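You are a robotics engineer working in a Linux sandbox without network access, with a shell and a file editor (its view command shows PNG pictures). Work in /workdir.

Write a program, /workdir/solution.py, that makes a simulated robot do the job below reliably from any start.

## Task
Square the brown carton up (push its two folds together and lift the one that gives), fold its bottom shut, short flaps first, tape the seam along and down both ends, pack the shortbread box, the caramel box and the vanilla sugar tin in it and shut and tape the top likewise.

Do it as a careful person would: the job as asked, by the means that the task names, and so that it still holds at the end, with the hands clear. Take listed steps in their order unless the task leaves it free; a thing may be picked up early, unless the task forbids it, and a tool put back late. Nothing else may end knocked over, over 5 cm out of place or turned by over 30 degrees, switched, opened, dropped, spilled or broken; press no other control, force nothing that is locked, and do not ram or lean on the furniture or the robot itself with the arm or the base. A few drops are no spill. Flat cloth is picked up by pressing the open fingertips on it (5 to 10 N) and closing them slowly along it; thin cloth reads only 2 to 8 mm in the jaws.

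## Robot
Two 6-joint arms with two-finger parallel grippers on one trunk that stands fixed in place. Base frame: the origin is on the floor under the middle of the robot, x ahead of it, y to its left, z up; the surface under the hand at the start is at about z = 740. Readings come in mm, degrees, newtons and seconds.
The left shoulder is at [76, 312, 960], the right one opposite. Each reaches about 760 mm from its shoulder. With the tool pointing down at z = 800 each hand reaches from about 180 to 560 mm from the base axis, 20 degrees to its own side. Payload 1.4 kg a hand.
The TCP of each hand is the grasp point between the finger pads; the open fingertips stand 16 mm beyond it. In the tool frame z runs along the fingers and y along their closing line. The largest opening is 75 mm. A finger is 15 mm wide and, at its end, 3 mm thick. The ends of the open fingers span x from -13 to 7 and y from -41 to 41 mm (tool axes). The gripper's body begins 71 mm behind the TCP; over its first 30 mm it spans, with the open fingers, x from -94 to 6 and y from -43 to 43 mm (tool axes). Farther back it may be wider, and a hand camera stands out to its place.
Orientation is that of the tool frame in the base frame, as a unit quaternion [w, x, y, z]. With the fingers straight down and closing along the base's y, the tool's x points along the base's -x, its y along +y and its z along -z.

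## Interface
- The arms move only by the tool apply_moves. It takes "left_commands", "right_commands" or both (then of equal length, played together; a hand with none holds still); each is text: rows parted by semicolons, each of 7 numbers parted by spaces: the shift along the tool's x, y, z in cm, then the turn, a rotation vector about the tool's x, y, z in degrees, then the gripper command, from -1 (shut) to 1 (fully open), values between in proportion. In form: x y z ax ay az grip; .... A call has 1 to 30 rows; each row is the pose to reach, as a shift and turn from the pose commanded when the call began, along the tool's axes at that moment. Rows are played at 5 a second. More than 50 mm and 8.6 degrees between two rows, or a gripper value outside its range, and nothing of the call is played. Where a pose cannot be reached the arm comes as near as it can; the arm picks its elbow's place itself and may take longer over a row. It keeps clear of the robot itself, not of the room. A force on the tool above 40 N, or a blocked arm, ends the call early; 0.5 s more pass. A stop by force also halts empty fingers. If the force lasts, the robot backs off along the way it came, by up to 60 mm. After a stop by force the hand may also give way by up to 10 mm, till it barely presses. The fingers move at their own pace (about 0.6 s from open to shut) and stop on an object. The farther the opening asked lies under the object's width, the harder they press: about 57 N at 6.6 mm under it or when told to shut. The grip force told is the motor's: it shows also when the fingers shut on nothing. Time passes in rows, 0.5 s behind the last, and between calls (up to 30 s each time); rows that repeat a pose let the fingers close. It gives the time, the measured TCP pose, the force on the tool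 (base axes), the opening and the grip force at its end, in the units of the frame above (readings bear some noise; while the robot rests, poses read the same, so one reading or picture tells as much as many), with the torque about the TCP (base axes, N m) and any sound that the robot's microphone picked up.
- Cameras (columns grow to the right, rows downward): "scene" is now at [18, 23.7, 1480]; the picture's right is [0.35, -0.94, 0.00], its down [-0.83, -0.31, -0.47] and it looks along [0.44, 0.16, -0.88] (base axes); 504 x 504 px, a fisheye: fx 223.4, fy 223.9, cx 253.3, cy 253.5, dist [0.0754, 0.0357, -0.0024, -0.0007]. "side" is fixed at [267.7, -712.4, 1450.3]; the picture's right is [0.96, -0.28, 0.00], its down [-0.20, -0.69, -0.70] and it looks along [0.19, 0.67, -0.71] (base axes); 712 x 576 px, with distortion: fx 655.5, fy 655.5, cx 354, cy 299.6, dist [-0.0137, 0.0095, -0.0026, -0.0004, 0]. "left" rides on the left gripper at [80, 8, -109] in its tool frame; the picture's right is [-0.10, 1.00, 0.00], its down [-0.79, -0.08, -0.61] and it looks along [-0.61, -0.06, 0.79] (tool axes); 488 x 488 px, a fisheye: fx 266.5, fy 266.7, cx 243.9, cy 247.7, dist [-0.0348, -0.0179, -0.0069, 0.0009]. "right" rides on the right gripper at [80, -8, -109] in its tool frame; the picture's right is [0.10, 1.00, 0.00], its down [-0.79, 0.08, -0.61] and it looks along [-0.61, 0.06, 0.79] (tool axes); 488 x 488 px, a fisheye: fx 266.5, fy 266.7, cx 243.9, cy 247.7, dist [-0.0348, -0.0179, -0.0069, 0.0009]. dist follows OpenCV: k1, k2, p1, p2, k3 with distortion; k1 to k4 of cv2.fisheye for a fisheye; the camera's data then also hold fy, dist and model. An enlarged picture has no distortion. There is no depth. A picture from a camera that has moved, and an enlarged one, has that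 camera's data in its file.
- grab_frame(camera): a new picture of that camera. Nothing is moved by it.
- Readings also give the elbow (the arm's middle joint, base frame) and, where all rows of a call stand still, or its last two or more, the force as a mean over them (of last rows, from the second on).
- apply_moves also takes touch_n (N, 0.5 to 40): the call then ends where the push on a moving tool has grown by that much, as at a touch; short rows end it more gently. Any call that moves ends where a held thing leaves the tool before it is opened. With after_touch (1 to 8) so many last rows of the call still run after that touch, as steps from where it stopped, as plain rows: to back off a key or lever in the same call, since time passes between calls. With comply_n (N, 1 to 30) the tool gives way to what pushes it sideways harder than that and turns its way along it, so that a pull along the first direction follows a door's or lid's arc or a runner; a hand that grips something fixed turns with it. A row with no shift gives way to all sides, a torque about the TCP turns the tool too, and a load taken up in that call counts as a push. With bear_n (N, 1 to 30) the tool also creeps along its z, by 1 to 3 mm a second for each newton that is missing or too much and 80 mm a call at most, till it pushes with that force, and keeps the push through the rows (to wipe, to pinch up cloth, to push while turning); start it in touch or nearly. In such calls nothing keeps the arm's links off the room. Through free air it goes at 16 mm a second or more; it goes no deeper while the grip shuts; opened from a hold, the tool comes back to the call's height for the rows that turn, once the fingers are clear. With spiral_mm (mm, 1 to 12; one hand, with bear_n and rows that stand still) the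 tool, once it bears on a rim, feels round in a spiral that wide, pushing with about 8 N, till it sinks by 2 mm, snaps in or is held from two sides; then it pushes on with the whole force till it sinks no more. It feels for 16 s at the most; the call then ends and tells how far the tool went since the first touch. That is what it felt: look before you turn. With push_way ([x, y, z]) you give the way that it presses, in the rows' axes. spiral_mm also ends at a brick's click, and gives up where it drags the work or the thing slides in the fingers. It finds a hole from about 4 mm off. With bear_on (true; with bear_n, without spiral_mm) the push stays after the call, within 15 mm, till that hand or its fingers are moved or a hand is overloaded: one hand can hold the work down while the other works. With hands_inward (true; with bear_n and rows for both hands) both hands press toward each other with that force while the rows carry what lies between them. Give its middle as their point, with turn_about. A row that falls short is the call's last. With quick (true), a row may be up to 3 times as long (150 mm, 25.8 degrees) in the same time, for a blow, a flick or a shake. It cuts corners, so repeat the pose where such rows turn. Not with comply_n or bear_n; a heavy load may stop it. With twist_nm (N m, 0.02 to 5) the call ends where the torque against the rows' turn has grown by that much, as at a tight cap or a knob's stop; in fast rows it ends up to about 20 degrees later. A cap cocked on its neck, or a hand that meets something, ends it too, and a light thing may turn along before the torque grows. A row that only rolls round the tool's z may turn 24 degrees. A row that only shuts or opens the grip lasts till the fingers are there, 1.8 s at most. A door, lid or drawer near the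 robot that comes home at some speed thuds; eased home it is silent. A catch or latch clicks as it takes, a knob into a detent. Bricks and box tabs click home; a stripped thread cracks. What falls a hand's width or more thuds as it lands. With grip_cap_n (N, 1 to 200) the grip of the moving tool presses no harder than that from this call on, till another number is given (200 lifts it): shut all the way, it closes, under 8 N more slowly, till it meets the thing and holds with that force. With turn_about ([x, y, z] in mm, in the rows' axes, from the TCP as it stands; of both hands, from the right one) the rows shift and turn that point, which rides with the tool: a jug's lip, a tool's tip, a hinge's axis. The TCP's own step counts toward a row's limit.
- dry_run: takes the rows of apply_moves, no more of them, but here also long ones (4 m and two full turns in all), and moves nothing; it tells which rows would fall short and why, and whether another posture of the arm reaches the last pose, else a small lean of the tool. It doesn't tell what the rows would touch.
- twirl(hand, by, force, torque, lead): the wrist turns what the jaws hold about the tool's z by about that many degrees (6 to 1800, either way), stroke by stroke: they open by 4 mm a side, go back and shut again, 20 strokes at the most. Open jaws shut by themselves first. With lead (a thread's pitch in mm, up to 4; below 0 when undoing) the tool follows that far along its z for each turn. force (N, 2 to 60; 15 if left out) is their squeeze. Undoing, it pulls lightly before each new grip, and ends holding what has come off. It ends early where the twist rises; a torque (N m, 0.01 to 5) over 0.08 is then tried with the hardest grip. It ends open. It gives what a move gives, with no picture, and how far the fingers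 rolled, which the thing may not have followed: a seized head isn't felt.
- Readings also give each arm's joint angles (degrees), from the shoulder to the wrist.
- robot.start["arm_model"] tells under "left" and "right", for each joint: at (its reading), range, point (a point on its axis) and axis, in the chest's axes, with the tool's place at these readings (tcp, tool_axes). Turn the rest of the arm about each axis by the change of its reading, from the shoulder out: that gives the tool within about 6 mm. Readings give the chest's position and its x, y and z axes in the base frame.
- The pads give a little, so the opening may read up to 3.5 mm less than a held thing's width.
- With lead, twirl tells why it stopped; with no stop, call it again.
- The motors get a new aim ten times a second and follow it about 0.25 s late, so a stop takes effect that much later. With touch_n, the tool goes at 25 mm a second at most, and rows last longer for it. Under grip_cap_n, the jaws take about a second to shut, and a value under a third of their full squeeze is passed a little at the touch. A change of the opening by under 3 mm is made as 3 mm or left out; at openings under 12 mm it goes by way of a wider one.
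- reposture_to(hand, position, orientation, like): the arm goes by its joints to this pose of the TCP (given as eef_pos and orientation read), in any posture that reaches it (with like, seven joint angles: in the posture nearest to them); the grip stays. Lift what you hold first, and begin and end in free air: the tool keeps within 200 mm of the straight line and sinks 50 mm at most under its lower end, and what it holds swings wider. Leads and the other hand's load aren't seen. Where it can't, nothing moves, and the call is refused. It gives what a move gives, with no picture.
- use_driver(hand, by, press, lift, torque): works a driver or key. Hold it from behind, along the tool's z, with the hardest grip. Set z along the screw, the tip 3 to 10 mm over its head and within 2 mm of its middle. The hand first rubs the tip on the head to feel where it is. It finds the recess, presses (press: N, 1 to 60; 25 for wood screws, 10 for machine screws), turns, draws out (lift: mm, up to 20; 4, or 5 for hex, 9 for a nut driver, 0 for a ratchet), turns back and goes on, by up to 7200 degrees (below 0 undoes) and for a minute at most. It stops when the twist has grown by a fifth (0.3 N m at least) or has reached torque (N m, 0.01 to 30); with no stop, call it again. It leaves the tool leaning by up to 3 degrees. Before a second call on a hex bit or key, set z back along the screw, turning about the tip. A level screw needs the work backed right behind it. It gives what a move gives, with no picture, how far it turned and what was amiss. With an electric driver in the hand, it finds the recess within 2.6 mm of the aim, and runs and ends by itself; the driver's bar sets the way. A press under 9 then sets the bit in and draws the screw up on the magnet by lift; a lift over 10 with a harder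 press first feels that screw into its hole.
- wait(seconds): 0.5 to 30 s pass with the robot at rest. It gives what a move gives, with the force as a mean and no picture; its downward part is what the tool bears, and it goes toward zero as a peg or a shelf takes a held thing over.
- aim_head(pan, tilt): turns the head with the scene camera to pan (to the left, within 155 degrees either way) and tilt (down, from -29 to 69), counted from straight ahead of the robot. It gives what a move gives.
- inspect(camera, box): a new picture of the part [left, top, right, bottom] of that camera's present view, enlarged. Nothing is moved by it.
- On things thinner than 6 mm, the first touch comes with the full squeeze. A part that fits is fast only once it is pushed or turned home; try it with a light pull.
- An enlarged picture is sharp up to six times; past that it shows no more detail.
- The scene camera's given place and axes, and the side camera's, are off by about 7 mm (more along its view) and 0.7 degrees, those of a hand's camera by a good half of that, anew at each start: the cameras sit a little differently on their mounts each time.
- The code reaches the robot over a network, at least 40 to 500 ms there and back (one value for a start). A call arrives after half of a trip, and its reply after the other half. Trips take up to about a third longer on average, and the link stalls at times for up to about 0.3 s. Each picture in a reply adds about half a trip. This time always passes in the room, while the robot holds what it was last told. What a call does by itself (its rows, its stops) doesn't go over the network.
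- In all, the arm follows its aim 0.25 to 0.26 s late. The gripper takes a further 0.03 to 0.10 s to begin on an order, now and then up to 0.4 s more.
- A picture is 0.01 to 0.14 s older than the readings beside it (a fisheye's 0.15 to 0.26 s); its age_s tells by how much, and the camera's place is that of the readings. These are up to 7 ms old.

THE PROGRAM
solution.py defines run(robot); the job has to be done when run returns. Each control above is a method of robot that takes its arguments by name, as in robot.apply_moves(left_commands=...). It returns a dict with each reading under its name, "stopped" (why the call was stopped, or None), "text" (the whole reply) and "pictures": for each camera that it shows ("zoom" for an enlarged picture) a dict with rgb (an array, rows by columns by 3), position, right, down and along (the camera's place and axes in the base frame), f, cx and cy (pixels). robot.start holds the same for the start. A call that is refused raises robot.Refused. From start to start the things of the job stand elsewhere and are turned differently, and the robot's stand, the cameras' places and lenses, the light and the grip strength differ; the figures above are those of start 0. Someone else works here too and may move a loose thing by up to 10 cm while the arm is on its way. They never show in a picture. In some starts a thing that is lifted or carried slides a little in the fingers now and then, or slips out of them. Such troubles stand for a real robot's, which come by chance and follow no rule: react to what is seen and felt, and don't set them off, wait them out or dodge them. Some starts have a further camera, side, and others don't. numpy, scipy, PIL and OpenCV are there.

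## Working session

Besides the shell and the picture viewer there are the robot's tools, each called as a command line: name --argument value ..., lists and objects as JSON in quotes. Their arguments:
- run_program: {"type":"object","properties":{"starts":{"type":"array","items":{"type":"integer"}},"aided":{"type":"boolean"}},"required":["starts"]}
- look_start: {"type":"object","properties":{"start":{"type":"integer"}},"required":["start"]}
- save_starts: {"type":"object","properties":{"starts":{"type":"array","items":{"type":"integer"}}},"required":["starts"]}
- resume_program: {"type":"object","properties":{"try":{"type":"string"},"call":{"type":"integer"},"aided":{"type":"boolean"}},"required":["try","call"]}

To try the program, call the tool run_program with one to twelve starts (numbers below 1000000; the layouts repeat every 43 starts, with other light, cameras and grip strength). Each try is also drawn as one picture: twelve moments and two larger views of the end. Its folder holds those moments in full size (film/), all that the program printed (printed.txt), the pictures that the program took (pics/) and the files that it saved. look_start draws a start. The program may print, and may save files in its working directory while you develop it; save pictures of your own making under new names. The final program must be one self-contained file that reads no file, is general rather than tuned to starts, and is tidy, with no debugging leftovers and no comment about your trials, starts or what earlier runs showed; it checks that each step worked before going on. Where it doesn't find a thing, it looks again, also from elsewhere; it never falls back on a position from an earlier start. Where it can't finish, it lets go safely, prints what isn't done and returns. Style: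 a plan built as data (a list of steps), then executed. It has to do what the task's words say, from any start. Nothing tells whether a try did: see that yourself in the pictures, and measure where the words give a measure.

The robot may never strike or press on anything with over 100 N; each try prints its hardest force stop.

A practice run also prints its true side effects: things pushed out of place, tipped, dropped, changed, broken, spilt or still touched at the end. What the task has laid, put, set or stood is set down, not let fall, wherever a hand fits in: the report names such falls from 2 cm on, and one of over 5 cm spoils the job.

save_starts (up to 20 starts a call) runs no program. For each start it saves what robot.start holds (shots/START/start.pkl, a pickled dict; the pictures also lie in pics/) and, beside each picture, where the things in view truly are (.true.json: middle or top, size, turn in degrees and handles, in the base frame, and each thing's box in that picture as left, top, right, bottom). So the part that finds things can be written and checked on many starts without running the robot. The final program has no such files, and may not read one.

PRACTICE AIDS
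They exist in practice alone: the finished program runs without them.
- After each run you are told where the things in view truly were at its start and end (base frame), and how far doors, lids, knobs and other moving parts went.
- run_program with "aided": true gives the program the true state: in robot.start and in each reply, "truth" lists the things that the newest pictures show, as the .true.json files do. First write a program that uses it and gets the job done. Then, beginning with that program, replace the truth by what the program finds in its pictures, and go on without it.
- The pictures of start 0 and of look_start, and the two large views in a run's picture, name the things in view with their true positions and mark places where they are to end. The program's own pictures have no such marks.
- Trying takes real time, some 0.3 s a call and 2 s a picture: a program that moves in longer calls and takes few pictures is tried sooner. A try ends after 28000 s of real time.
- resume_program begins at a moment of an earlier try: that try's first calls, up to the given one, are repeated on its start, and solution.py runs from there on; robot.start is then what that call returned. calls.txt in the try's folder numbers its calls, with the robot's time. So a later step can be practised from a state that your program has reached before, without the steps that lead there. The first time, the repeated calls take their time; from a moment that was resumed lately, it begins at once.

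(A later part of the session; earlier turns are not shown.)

```bash
cd /workdir/dev; wc -l base.py rig.py calib.py see.py things.py strokes.py bench.py plan.py job.py final.py dbg.py; cat job.py
```

```text
   316 base.py
   221 rig.py
   179 calib.py
   130 see.py
    78 things.py
   341 strokes.py
   242 bench.py
   338 plan.py
   616 job.py
    24 final.py
   128 dbg.py
  2613 total


# ---------------------------------------------------------------- the steps

class Job:
    """The steps of the job. Each can be begun anew after it went wrong, and checks its outcome."""

    def __init__(self, robot):
        self.rig = Rig(robot)
        self.bench = Bench(self.rig)
        self.planner = Planner(self.bench)
        self.held, self.gun_home, self.attempt = dict.fromkeys(HANDS), None, 0

    def calibrate(self):
        self.bench.calibrate()

    def survey(self):
        self.bench.survey()

    def approach(self, plan):
        """Takes hands to where their strokes on the carton begin, and anew if it has been moved meanwhile."""
        def go_there():
            for hand, keys in strokes.items():
                self.rig.travel(hand, poses_of(keys)[0])

        for attempt in range(4):
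            planned, strokes = self.bench.carton, plan(self.bench.carton)
            go_there()
            if np.all(np.array(planned.gap(self.bench.find_carton())) < (5, 3)):
                go_there()
                return strokes
        raise Trouble("the carton does not stay in its place")

    def hover(self, hand, pose, grip, look):
        """Takes a hand over a thing and looks from there, until the thing lies where the hand expects it."""
        for attempt in range(4):
            self.rig.travel(hand, reaching(pose * grip)[0])
            expected, pose = pose, look()
            if np.all(np.array(expected.gap(pose)) < (12, 8)):
                self.rig.travel(hand, reaching(pose * grip)[0])
                return pose
        raise Trouble("the thing does not stay in its place")

    def hold(self, hand, name=None, grip=None, balls=np.zeros((0, 4)), load=None):
        """Notes what a hand holds, if anything."""
        self.held[hand], self.rig.carried[hand], self.rig.load[hand] = name and (name, grip), balls, load

    # Squaring the carton up

    def make_room(self):
        """Slides the flat carton to where a finger fits beside each of its folds."""
        rig, bench, planner = self.rig, self.bench, self.planner
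        for attempt in range(3):
            flat = bench.carton
            goal = planner.flat_place(flat)
            if goal is flat:
                return
            how = planner.best(product((0, 30), (20, 10, 0)), lambda *how: planner.both(drag_strokes(flat, goal, *how)))[1]
            rig.move(self.approach(lambda flat: drag_strokes(flat, goal, *how)), step=6)
            bench.expect(bench.form._replace(pose=goal))
            bench.aside(*HANDS)
            bench.find_carton(30)

    def plant(self, hand, how):
        """Sets a fingertip on the table beside a fold; it is there when it stands lower than on the carton."""
        def touch(gap):
            rig.go(hand, rig.sent[hand].moved(max(0, TABLE + 25 - rig.tip(hand)[2]) * Z),
                   beside_fold(flat, hand, gap, 22, *how), step=12)
            rig.go(hand, Key(beside_fold(flat, hand, gap, -4, *how), -4 * Z), step=6, hold=1)
            return rig.tip(hand)[2]

        rig, flat = self.rig, self.bench.carton
        top = touch(-25)
        for gap in (8, 13, 4, 19, 0):
            level = touch(gap)
            print('   plant',hand,gap,'%.1f %.1f'%(top,level))
            if level < top - 3.5:
                return rig.correct(hand, (TABLE - level) * Z)
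        raise Trouble("no room for a finger beside the carton's %s fold" % hand)

    def squeeze(self):
        """Pushes the flat carton's folds together and lifts the one that gives."""
        def plan(flat):
            hows.append(self.planner.squeezing(flat)[1])
            return squeeze_strokes(flat, *hows[-1])

        def span():
            left, right = (flat.pose.local(rig.tip(hand)) for hand in HANDS)
            print('   sq',fm(left),fm(right),fm(rig.force('left')@flat.pose.R),fm(rig.force('right')@flat.pose.R),'%.0f'%np.linalg.norm(left-right),end=''); state('',('lw',))
            if left[1] - right[1] < 335 or left[2] > 8:
                raise Trouble("a finger has slipped off its fold")
            return np.linalg.norm(left - right)

        rig, bench, hows = self.rig, self.bench, []
        if bench.form.skew > 15:
            return
        rig.set_jaws(0, *HANDS)
        self.make_room()
        strokes = self.approach(plan)
        for hand in HANDS:
            self.plant(hand, hows[-1])
        flat, spans = bench.form, []
        bench.expect(*(flat._replace(skew=skew) for skew in (42, 2, 18, 24, 30, 36, 48, 54, 60)))
        for stage, step in ((1, 3), (2, 8)):
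            rig.move({hand: [keys[stage]] for hand, keys in strokes.items()}, step=step)
            spans.append(span())
        for push in (21, 25):
            for force, angle in ((14, 4), (push, 6), (18, 16), (8, 30)):
                keys = squeeze_keys(flat.pose, *hows[-1], force, angle)
                rig.move({hand: [aim_of(hand, key, SIDEWAYS_LEAD)] for hand, key in keys.items()}, step=8, hold=2)
                spans.append(span())
            if spans[-1] < spans[1] - 6:
                break
        else:
            rig.move({hand: keys[2:0:-1] for hand, keys in strokes.items()}, step=8)
            raise Trouble("the carton's folds do not give")
        rig.move({hand: keys[4:] for hand, keys in strokes.items()}, step=9)
        bench.aside(*HANDS)
        bench.find_carton()
        if bench.form.skew < 15:
            raise Trouble("the carton has stayed flat")

    def square(self):
        """Tips the leaning walls over until they stay upright."""
        def plan(tube):
            hows.append(self.planner.overturning(tube, bench.form.skew)[1])
            return overturn_strokes(tube, bench.form.skew, *hows[-1])[0]

        rig, bench, hows = self.rig, self.bench, []
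        for attempt in range(2):
            if bench.form.skew >= 82:
                return
            rig.set_jaws(0, *HANDS)
            strokes, leaning = self.approach(plan), bench.form
            _, away, over = overturn_strokes(leaning.pose, leaning.skew, *hows[-1])
            slid = leaning.pose.along(0, -hows[-1][0], 0)
            bench.expect(*(Form(slid, leaning.size, skew) for skew in (90, 30, 38, 46, 54, 62, *range(70, 112, 4))))
            rig.move(strokes, step=9)
            rig.go("left", away, away.pose.moved(130 * Z + 60 * Y))
            rig.go("right", *over[:2], step=7)
            rig.call("wait", seconds=15)
            rig.go("right", *over[2:], step=9)
            bench.aside(*HANDS)
            bench.find_carton(30)
        if not 74 <= bench.form.skew <= 106:
            raise Trouble("the carton is not square")

    # Turning and moving the carton

    def carry(self, hand, keys, *outcomes):
        """Pinches a flap, takes the carton along by it and lets go."""
        rig = self.rig
        rig.go(hand, *keys[1:3], step=10)
        rig.set_jaws(0, hand)
        rig.go(hand, keys[3], step=7, hold=3)
        if not 0.5 < rig.opening(hand) < 7:
            raise Trouble("the flap is not between the fingers")
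        self.bench.expect(*outcomes)
        rig.go(hand, *keys[4:-1], step=12)
        rig.grip(hand, 30)
        rig.go(hand, keys[-1], step=12)

    def stand_up(self, height):
        """Raises the lying carton by its upper flap and stands it, with that end up, where it is needed."""
        def plan(lying):
            ease, (place, hand, grip, bend, sag) = planner.raising(lying, height, goal)
            if ease < -5:
                raise Trouble("the carton's flap is out of reach")
            places.append(place)
            rig.set_jaws(PINCH_OPENING, hand)
            return {hand: pinch_stroke(raising(lying, place, height, bend, sag), 3, grip)}

        rig, bench, planner, places = self.rig, self.bench, self.planner, []
        if not bench.form.flaps:
            goal = planner.sealing_place(TALL) if height == TALL else planner.packing_place(list(GOODS))
            (hand, keys), = self.approach(plan).items()
            lying = bench.form
            standing = Form(places[-1], height, lying.skew, (0, 0, 0, -8))
            self.carry(hand, keys, standing, lying)
            bench.expect(*(standing._replace(skew=skew) for skew in (range(74, 103, 4) if height == TALL else [90])))
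            bench.aside(hand)
            bench.find_carton(30, 15)
        for side in range(4):
            bench.measure_flap(side, range(-30, 16, 2))
        print('   flaps',bench.form.flaps,bench.form.skew)

    def tow(self, hand, keys, goal):
        """Presses on the carton and slides it; the soft arm is led on by as much as it lags."""
        rig, bench = self.rig, self.bench
        rig.go(hand, *keys[1:3], step=7)
        wanted = rig.tip(hand) + goal.p - bench.carton.p
        bench.expect(bench.form._replace(pose=goal), bench.form)
        rig.go(hand, keys[3], step=7)
        for attempt in range(3):
            lag = (wanted - rig.tip(hand)) * (1, 1, 0)
            print('   tow lag',fm(lag)); show(rig,'tow',[hand],True)
            if np.linalg.norm(lag) < 5:
                break
            rig.go(hand, rig.sent[hand].moved(min(15, np.linalg.norm(lag)) * unit(lag)), step=5)
        here = Pose(rig.pose(hand).p, keys[3].pose.R)
        rig.go(hand, Key(here, -8 * Z), here.moved(35 * Z), here.moved(75 * Z), step=9)

    def slide(self, goal):
        """Slides the standing carton to a goal: by a long flap while one is upright, else by pressing on it."""
        def plan(carton):
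            ease, (hand, *how) = planner.pulling(carton, goal, upright) if upright else planner.towing(carton, goal, is_shut(bench.form))
            if ease < -2:
                raise Trouble("the carton is out of reach")
            rig.set_jaws(PINCH_OPENING, hand)
            return {hand: (pull_stroke if upright else tow_stroke)(carton, goal, *how)}

        rig, bench, planner = self.rig, self.bench, self.planner
        upright = [side for side in (1, 3) if bench.form.flaps[side] < 20]
        (hand, keys), = self.approach(plan).items()
        if upright:
            self.carry(hand, keys, bench.form._replace(pose=goal), bench.form)
        else:
            self.tow(hand, keys, goal)
        bench.aside(hand)
        bench.find_carton(30, 15)

    def shift(self, ease, better):
        """Brings the standing carton to a better place, unless a step is easy enough where it is."""
        bench = self.bench
        for attempt in range(3):
            if ease(bench.carton) >= 7:
                return
            goal = better()
            if np.all(np.array(goal.gap(bench.carton)) < (8, 2)):
                break
            self.slide(goal)
        if ease(bench.carton) < -2:
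            raise Trouble("the carton is out of reach")

    def lay_down(self):
        """Clamps the carton's ends between the hands and rolls it over: its open end then faces the robot, or is up."""
        def plan(carton):
            path = rolling(ground(carton), place, follow)
            ease, hows = planner.clamping(path)
            if ease < 0:
                raise Trouble("the carton's ends are out of reach")
            return {hand: clamp_stroke(hand, path, *hows[hand]) for hand in HANDS}

        rig, bench, planner = self.rig, self.bench, self.planner
        if self.attempt and bench.form.flaps:
            bench.tell_way_up()
        if not is_shut(bench.form):
            return
        self.shift(lambda carton: planner.clamping(rolling(ground(carton), ground(carton), 65)[:2])[0],
                   lambda: planner.rolling_place(bench.carton))
        place, follow = planner.rolling(ground(bench.carton), planner.packing_place(list(GOODS)))[1]
        rig.set_jaws(0, *HANDS)
        strokes = self.approach(plan)
        upright = Form(flat_pose(*place.p[:2], TABLE + SHORT, place.yaw + 90), SHORT, 90, (0,) * 4)
        bench.expect(Form(place, TALL + CARD, 90), upright, bench.form)
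        rig.move(strokes, step=8)
        bench.aside(*HANDS)
        bench.find_carton(35, 12)
        if bench.form.flaps:
            bench.tell_way_up()
        if is_shut(bench.form):
            raise Trouble("the carton has not rolled over")

    # Folding

    def fold(self, side):
        """Folds a flap in, and again if it springs back too far."""
        def plan(carton):
            hand, *how = planner.folding(carton, side)[1]
            rig.set_jaws(0, hand)
            return {hand: fold_stroke(carton, side, min(bench.form.flaps[side], 50), *how)}

        def ease(carton):
            return planner.sealing(carton, range(side, 4, 2)) if side % 2 else planner.folding(carton, side, 7)[0]

        rig, bench, planner = self.rig, self.bench, self.planner
        usual, most, seconds = ((62, 100, 0.5), (53, 68, 25))[side % 2]
        for attempt in range(2):
            if bench.form.flaps[side] >= 50:
                return
            self.shift(ease, lambda: planner.sealing_place(bench.form.size))
            (hand, keys), = self.approach(plan).items()
            folded = with_flaps(bench.form, usual, side)
            bench.expect(folded, bench.form, with_flaps(folded, usual / 2, side))
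            rig.go(hand, keys[1], step=7)
            rig.go(hand, keys[2], step=8)
            rig.go(hand, *keys[3:], step=6)
            rig.call("wait", seconds=seconds)
            show(rig,'folded',[hand],True)
            rig.go(hand, *poses_of(keys[7:3:-1]), keys[4].pose.moved(45 * Z), step=12)
            bench.expect(*(folded._replace(skew=skew) for skew in {folded.skew, (folded.skew + 90) / 2, 90}))
            bench.aside(hand)
            bench.find_carton()
            bench.measure_flap(side, range(-12, most, 2))
            print('   rest',bench.form.flaps,bench.form.skew); state()
        if bench.form.flaps[side] < 45:
            raise Trouble("the flap does not stay down")

    def crimp(self, side):
        """Pinches a folded short flap far in, so that it stays level: one that stands proud jams the long flaps."""
        def plan(carton):
            hand, *how = planner.crimping(carton, side)[1]
            rig.set_jaws(75, hand)
            return {hand: crimp_stroke(carton, side, *how)}

        rig, bench, planner = self.rig, self.bench, self.planner
        self.shift(lambda carton: planner.crimping(carton, side)[0] + 3, lambda: planner.sealing_place(bench.form.size))
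        (hand, keys), = self.approach(plan).items()
        bench.expect(with_flaps(bench.form, 87, side), bench.form)
        rig.go(hand, *keys[1:3], step=7)
        show(rig,'level',[hand],True)
        rig.set_jaws(56, hand)
        rig.go(hand, keys[3], step=6)
        show(rig,'deep',[hand],True)
        for share in (1.0, 0.58, 0.58):
            depth = -bench.carton.local(rig.tip(hand))[2]
            rig.grip(hand, np.clip(share * depth + 1, 13, 45), grip_cap_n=18)
            print('   d %.0f gf %.0f'%(depth,rig.now[hand+'_gripper_force']),end=''); show(rig,'',[hand],True)
        opening = rig.opening(hand)
        rig.call("wait", seconds=10)
        rig.grip(hand, 56, grip_cap_n=200)
        rig.go(hand, *poses_of(keys[2::-1]), step=12)
        bench.aside(hand)
        bench.find_carton()
        bench.measure_flap(side, range(40, 112, 3))
        print('   rest',bench.form.flaps,bench.form.skew); state()
        if depth < 0.8 * opening or bench.form.flaps[side] < 72:
            raise Trouble("the flap does not stay level")

    # The tape gun

    def hold_gun(self, grip):
        self.hold("right", "gun", grip, gun_balls(grip)[0], (GUN_WEIGHT, grip.local(GUN_CENTRE)))

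    def take_gun(self, grip):
        """Takes the gun by its handle and lifts it."""
        rig, bench = self.rig, self.bench
        rig.set_jaws(55, "right")
        gun = self.hover("right", bench.gun, grip, lambda: bench.find_gun(hand="right"))
        self.gun_home = self.gun_home or gun
        rig.go("right", *reaching(gun * grip), step=12, hold=1)
        if not 15 < rig.grip("right", 0, 5, grip_cap_n=200) < 30:
            raise Trouble("the tape gun's handle is not between the fingers")
        del bench.boxes["gun"]
        self.hold_gun(grip)
        rig.go("right", rig.sent["right"].moved(40 * Z), step=10)

    def measure_grip(self):
        """Sees how the gun sits in the hand by now."""
        if self.rig.opening("right") < 10:
            raise Trouble("the tape gun has slipped out")
        score, grip = true_grip(Edges(self.rig.glance("right")), self.rig.pose("right"), self.held["right"][1])
        print('    grip %.2f moved %s'%(score,fm(grip.gap(self.held["right"][1]))))
        if score > 0.5:
            self.hold_gun(grip)
        return self.held["right"][1]

    def lay_gun(self, place):
        rig = self.rig
        rig.travel("right", (place * self.held["right"][1]).moved(45 * Z))
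        pose = place * self.measure_grip()
        rig.go("right", pose.moved(25 * Z), pose.moved(6 * Z), step=6)
        self.hold("right")
        self.bench.note_gun(place)
        rig.go("right", pose, step=3, hold=1)
        rig.grip("right", 55)
        rig.go("right", reaching(pose)[0], step=12)

    def move_gun(self, place):
        self.take_gun(*self.planner.gun_moving(self.bench.gun, place)[1])
        self.lay_gun(place)

    def return_gun(self):
        for attempt in range(3):
            if np.all(np.array(self.bench.find_gun().gap(self.gun_home)) < (25, 15)):
                return
            self.move_gun(self.gun_home)
            self.bench.aside("right", wide=True)
        raise Trouble("the tape gun is not back in its place")

    # Taping

    def roll(self, places, step=5):
        """Takes the gun's roller through some places. Tells how often tape was heard to come off the roll."""
        self.rig.heard.clear()
        self.rig.go("right", *tape_stroke(self.bench.carton, self.held["right"][1], places), step=step)
        print('   roll',places[-1],''.join(w[0] for w in self.rig.heard),roller(self))
        return self.rig.heard.count("rip")

    def start_tape(self, lean):
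        """Holds the long flaps down, and runs tape up the right end and on to them."""
        def plan(carton):
            ease, how = self.planner.taping(carton, 10, [lean])
            if ease < -3:
                raise Trouble("the carton is out of the gun's reach")
            hows.append(how)
            return {"right": tape_stroke(carton, self.held["right"][1], up_the_end(0)), "left": hold_stroke(carton, *how[1])}

        rig, bench, hows = self.rig, self.bench, []
        rig.set_jaws(70, "left")
        holding, unsealed = self.approach(plan)["left"], bench.form
        for key, opening in zip(holding[1:], (70, 64, 44, 24)):
            rig.set_jaws(opening, "left")
            rig.go("left", key, step=6)
        show(rig,'hold',['left']); state(); print('   at',fm(bench.carton.local(rig.tip("left"))))
        _, across, height = bench.carton.local(rig.tip("left"))
        if abs(across) > 9 or not -8 < height < 10:
            raise Trouble("the left hand does not hold the long flaps down")
        self.measure_grip()
        if not any(self.roll(up_the_end(push)) for push in (5, 7, 9)):
            raise Trouble("the tape does not stick to the right end")
        self.roll(ON_TO_THE_TOP)
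        bench.expect(with_flaps(unsealed, 90, 0, 1, 2, 3), unsealed)
        rig.go("left", holding[-1].pose, holding[-2].pose.moved(8 * Z), holding[0].pose.moved(75 * bench.carton.R[:, 0]), step=10)
        rig.set_jaws(PIN_OPENING, "left")
        bench.aside("left", wide=True)
        return pin_stroke(bench.carton, *hows[-1][2])

    def end_tape(self, pinning):
        """Runs the tape on along the seam, pins the carton, runs the tape down the left end and cuts it."""
        rig = self.rig
        self.measure_grip()
        self.roll(ALONG_THE_SEAM)
        rig.travel("left", pinning[0].pose)
        rig.go("left", *pinning[1:], step=7)
        self.measure_grip()
        self.roll(OVER_THE_EDGE)
        for push in (7, 9):
            self.roll(down_the_end(push)[:2])
            if self.roll(down_the_end(push)[2:]):
                break
        for slant in (57, 68):
            self.roll(cutting(slant))
            if "snap" in rig.heard:
                break
        self.roll(OFF_THE_END, 12)
        rig.go("left", *pinning[1::-1], step=10)
        self.bench.aside("left", wide=True)

    def is_taped(self):
        """Whether the carton is shut, with tape on the seam and down both ends."""
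        rig, bench = self.rig, self.bench
        if not is_shut(bench.form) or not all(bench.shows_tape(bench.edges.view, places) for places in (SEAM, LEFT_END)):
            return False
        rig.travel("right", self.planner.viewing(bench.carton))
        view = rig.glance("right")
        bench.aside("right", wide=True)
        side(rig,bench.carton.at(-100,0,-40),200)
        return bench.shows_tape(view, RIGHT_END) or True

    def tape(self):
        bench, planner = self.bench, self.planner
        if self.attempt and self.is_taped():
            return
        for long_side in (1, 3):
            self.fold(long_side)
        self.shift(lambda carton: planner.taping(carton, 10)[0], lambda: planner.sealing_place(bench.form.size))
        lean = planner.taping(bench.carton, 10)[1][0]
        (place,) = planner.parking(bench.find_gun(), gun_grip(lean))[1]
        if np.any(np.array(place.gap(bench.gun)) > 1):
            self.move_gun(place)
        self.take_gun(gun_grip(lean))
        self.end_tape(self.start_tape(lean))
        self.lay_gun(bench.gun)
        bench.aside("right", wide=True)
        bench.find_carton(30, 15)
        if not self.is_taped():
            raise Trouble("the tape does not run along the seam and down both ends")

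    # Packing

    def pick(self, hand, name, how):
        """Takes one of the goods and lifts it."""
        rig, bench = self.rig, self.bench
        pose, half = bench.boxes[name]
        grip, seated = (goods_grip(2 * half, PACKING[name][0], *how[:n]) for n in (4, 2))
        rig.set_jaws(75, hand)
        pose = self.hover(hand, pose, grip, lambda: bench.refind_goods(name, hand))
        rig.go(hand, *reaching(pose * grip), step=10, hold=1)
        rig.grip(hand, 0, 7, grip_cap_n=GOODS_SQUEEZE)
        self.hold(hand, name, seated, goods_balls(2 * half, seated), (GOODS_WEIGHT, seated.local((0, 0, 0))))
        bench.boxes[name] = Pose(), half
        rig.go(hand, rig.sent[hand].moved(35 * Z), step=8)
        show(rig,'picked',[hand])
        if not -6 < rig.opening(hand) - 2 * half[1] < 5:
            raise Trouble("the %s is not between the fingers" % name)

    def release(self, hand, keys):
        """Sets down what a hand holds by the last keys of a stroke, and opens the fingers just enough."""
        rig = self.rig
        rig.go(hand, *keys[:-1], step=7)
        rig.load[hand] = None
        rig.go(hand, keys[-1], step=3, hold=1)
        show(rig,'down',[hand])
        self.hold(hand)
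        rig.grip(hand, rig.opening(hand) + 12, grip_cap_n=200)

    def set_down(self, hand, place, grip):
        name, pose = self.held[hand][0], place * grip
        self.rig.travel(hand, pose.moved(45 * Z))
        self.release(hand, [pose.moved(8 * Z), pose, Key(pose, -3 * Z)])
        self.bench.boxes[name] = place, self.bench.boxes[name][1]
        self.rig.set_jaws(75, hand)
        self.rig.go(hand, reaching(pose)[0], step=12)

    def relay(self, name):
        """The left hand brings one of the goods within the right one's reach."""
        bench, planner = self.bench, self.planner
        place, half = bench.boxes[name]
        ease, how = planner.picking("left", name, place)
        further, spot = planner.relaying(name, how[1])
        print('   picking %.0f'%ease,how)
        if min(ease, further) < 0:
            raise Trouble("the %s is out of reach" % name)
        self.pick("left", name, how)
        self.set_down("left", spot[0], goods_grip(2 * half, PACKING[name][0], spot[1], how[1]))
        bench.aside("left", wide=True)

    def pack(self, name):
        def plan(carton):
            ease, keys = planner.packing(carton, name)
            if ease < -2:
                raise Trouble("the carton is out of reach")
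            return {"right": keys}

        rig, bench, planner = self.rig, self.bench, self.planner
        if name in bench.fallen:
            self.approach(plan)
            if bench.in_carton(name):
                return bench.aside("right")
            bench.aside("right", wide=True)
        bench.find_goods(name)
        self.shift(lambda carton: planner.filling(carton, [name]) + 3, lambda: planner.packing_place([name]))
        if planner.picking("right", name, bench.boxes[name][0])[0] < 5:
            self.relay(name)
        self.pick("right", name, planner.picking("right", name, bench.boxes[name][0])[1])
        keys = self.approach(plan)["right"]
        rig.go("right", *keys[1:3], step=10)
        self.release("right", keys[3:])
        rig.go("right", *keys[-3::-1], step=10)
        if not bench.in_carton(name):
            bench.fallen.add(name)
            raise Trouble("the %s is not seen in the carton" % name)
        bench.aside("right")
        bench.find_carton()

    # After a step went wrong

    def back_off(self, hand):
        """Takes the force off a hand, lets go of a flap, and draws the hand back and up out of the carton's way."""
        rig, bench = self.rig, self.bench
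        if self.held[hand] and rig.grip(hand, 0, 7) < 10:
            name = self.held[hand][0]
            bench.fallen.add(name)
            if name in GOODS:
                bench.boxes[name] = flat_pose(*rig.tip(hand)[:2], TABLE, 0), bench.boxes[name][1]
            self.hold(hand)
        rig.play({hand: [rig.sent[hand].blend(rig.pose(hand), k / 8) for k in range(1, 9)]})
        if not self.held[hand]:
            rig.grip(hand, rig.opening(hand) + 12, grip_cap_n=200)
        for shift in (-30 * rig.sent[hand].R[:, 2], *[40 * Z] * 5):
            if clearance(rig.arm(hand), bench.boxes.values())[0] > 20 or margin(hand, rig.sent[hand].moved(shift)) < 0:
                break
            rig.go(hand, rig.sent[hand].moved(shift), step=10)

    def put_away(self, hand):
        """Lays down whatever a hand still holds."""
        name, grip = self.held[hand]
        if name == "gun":
            return self.lay_gun(self.bench.gun)
        ease, (place,) = self.planner.best(zip(self.planner.free_spots(name)), lambda place: self.planner.ease(
            hand, reaching(place * grip), 75, ignore=[name]), 5)
        self.set_down(hand, place, grip)

    def recover(self):
        """Frees the hands, takes them away, and looks at the carton and the gun anew."""
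        for hand in HANDS:
            self.back_off(hand)
        for hand in HANDS:
            if self.held[hand]:
                self.put_away(hand)
            self.bench.aside(hand, wide=True)
        if "low" not in self.bench.boxes:
            self.bench.find_carton(60, 25)
            if "gun" not in self.bench.boxes:
                self.bench.find_gun(self.rig.look())

    def finish(self):
        self.bench.aside(*HANDS, wide=True)


# ---------------------------------------------------------------- the plan

def closing(end):
    return [("fold the %s's left short flap" % end, Job.fold, 0),
            ("fold the %s's right short flap" % end, Job.fold, 2),
            ("pinch the %s's left short flap level" % end, Job.crimp, 0),
            ("pinch the %s's right short flap level" % end, Job.crimp, 2),
            ("fold the %s's near long flap" % end, Job.fold, 1),
            ("fold the %s's far long flap" % end, Job.fold, 3),
            ("tape the %s along and down both ends" % end, Job.tape)]


PLAN = [("calibrate the arms and cameras", Job.calibrate),
        ("find the things", Job.survey),
        ("push the carton's folds together", Job.squeeze),
        ("square the carton up", Job.square),
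        ("stand it bottom up", Job.stand_up, TALL),
        *closing("bottom"),
        ("roll it on to its side", Job.lay_down),
        ("stand it on its bottom", Job.stand_up, SHORT),
        *[("pack the %s" % name, Job.pack, name) for name in GOODS],
        *closing("top"),
        ("put the tape gun back", Job.return_gun),
        ("take the hands clear", Job.finish)]
ATTEMPTS = 4
```

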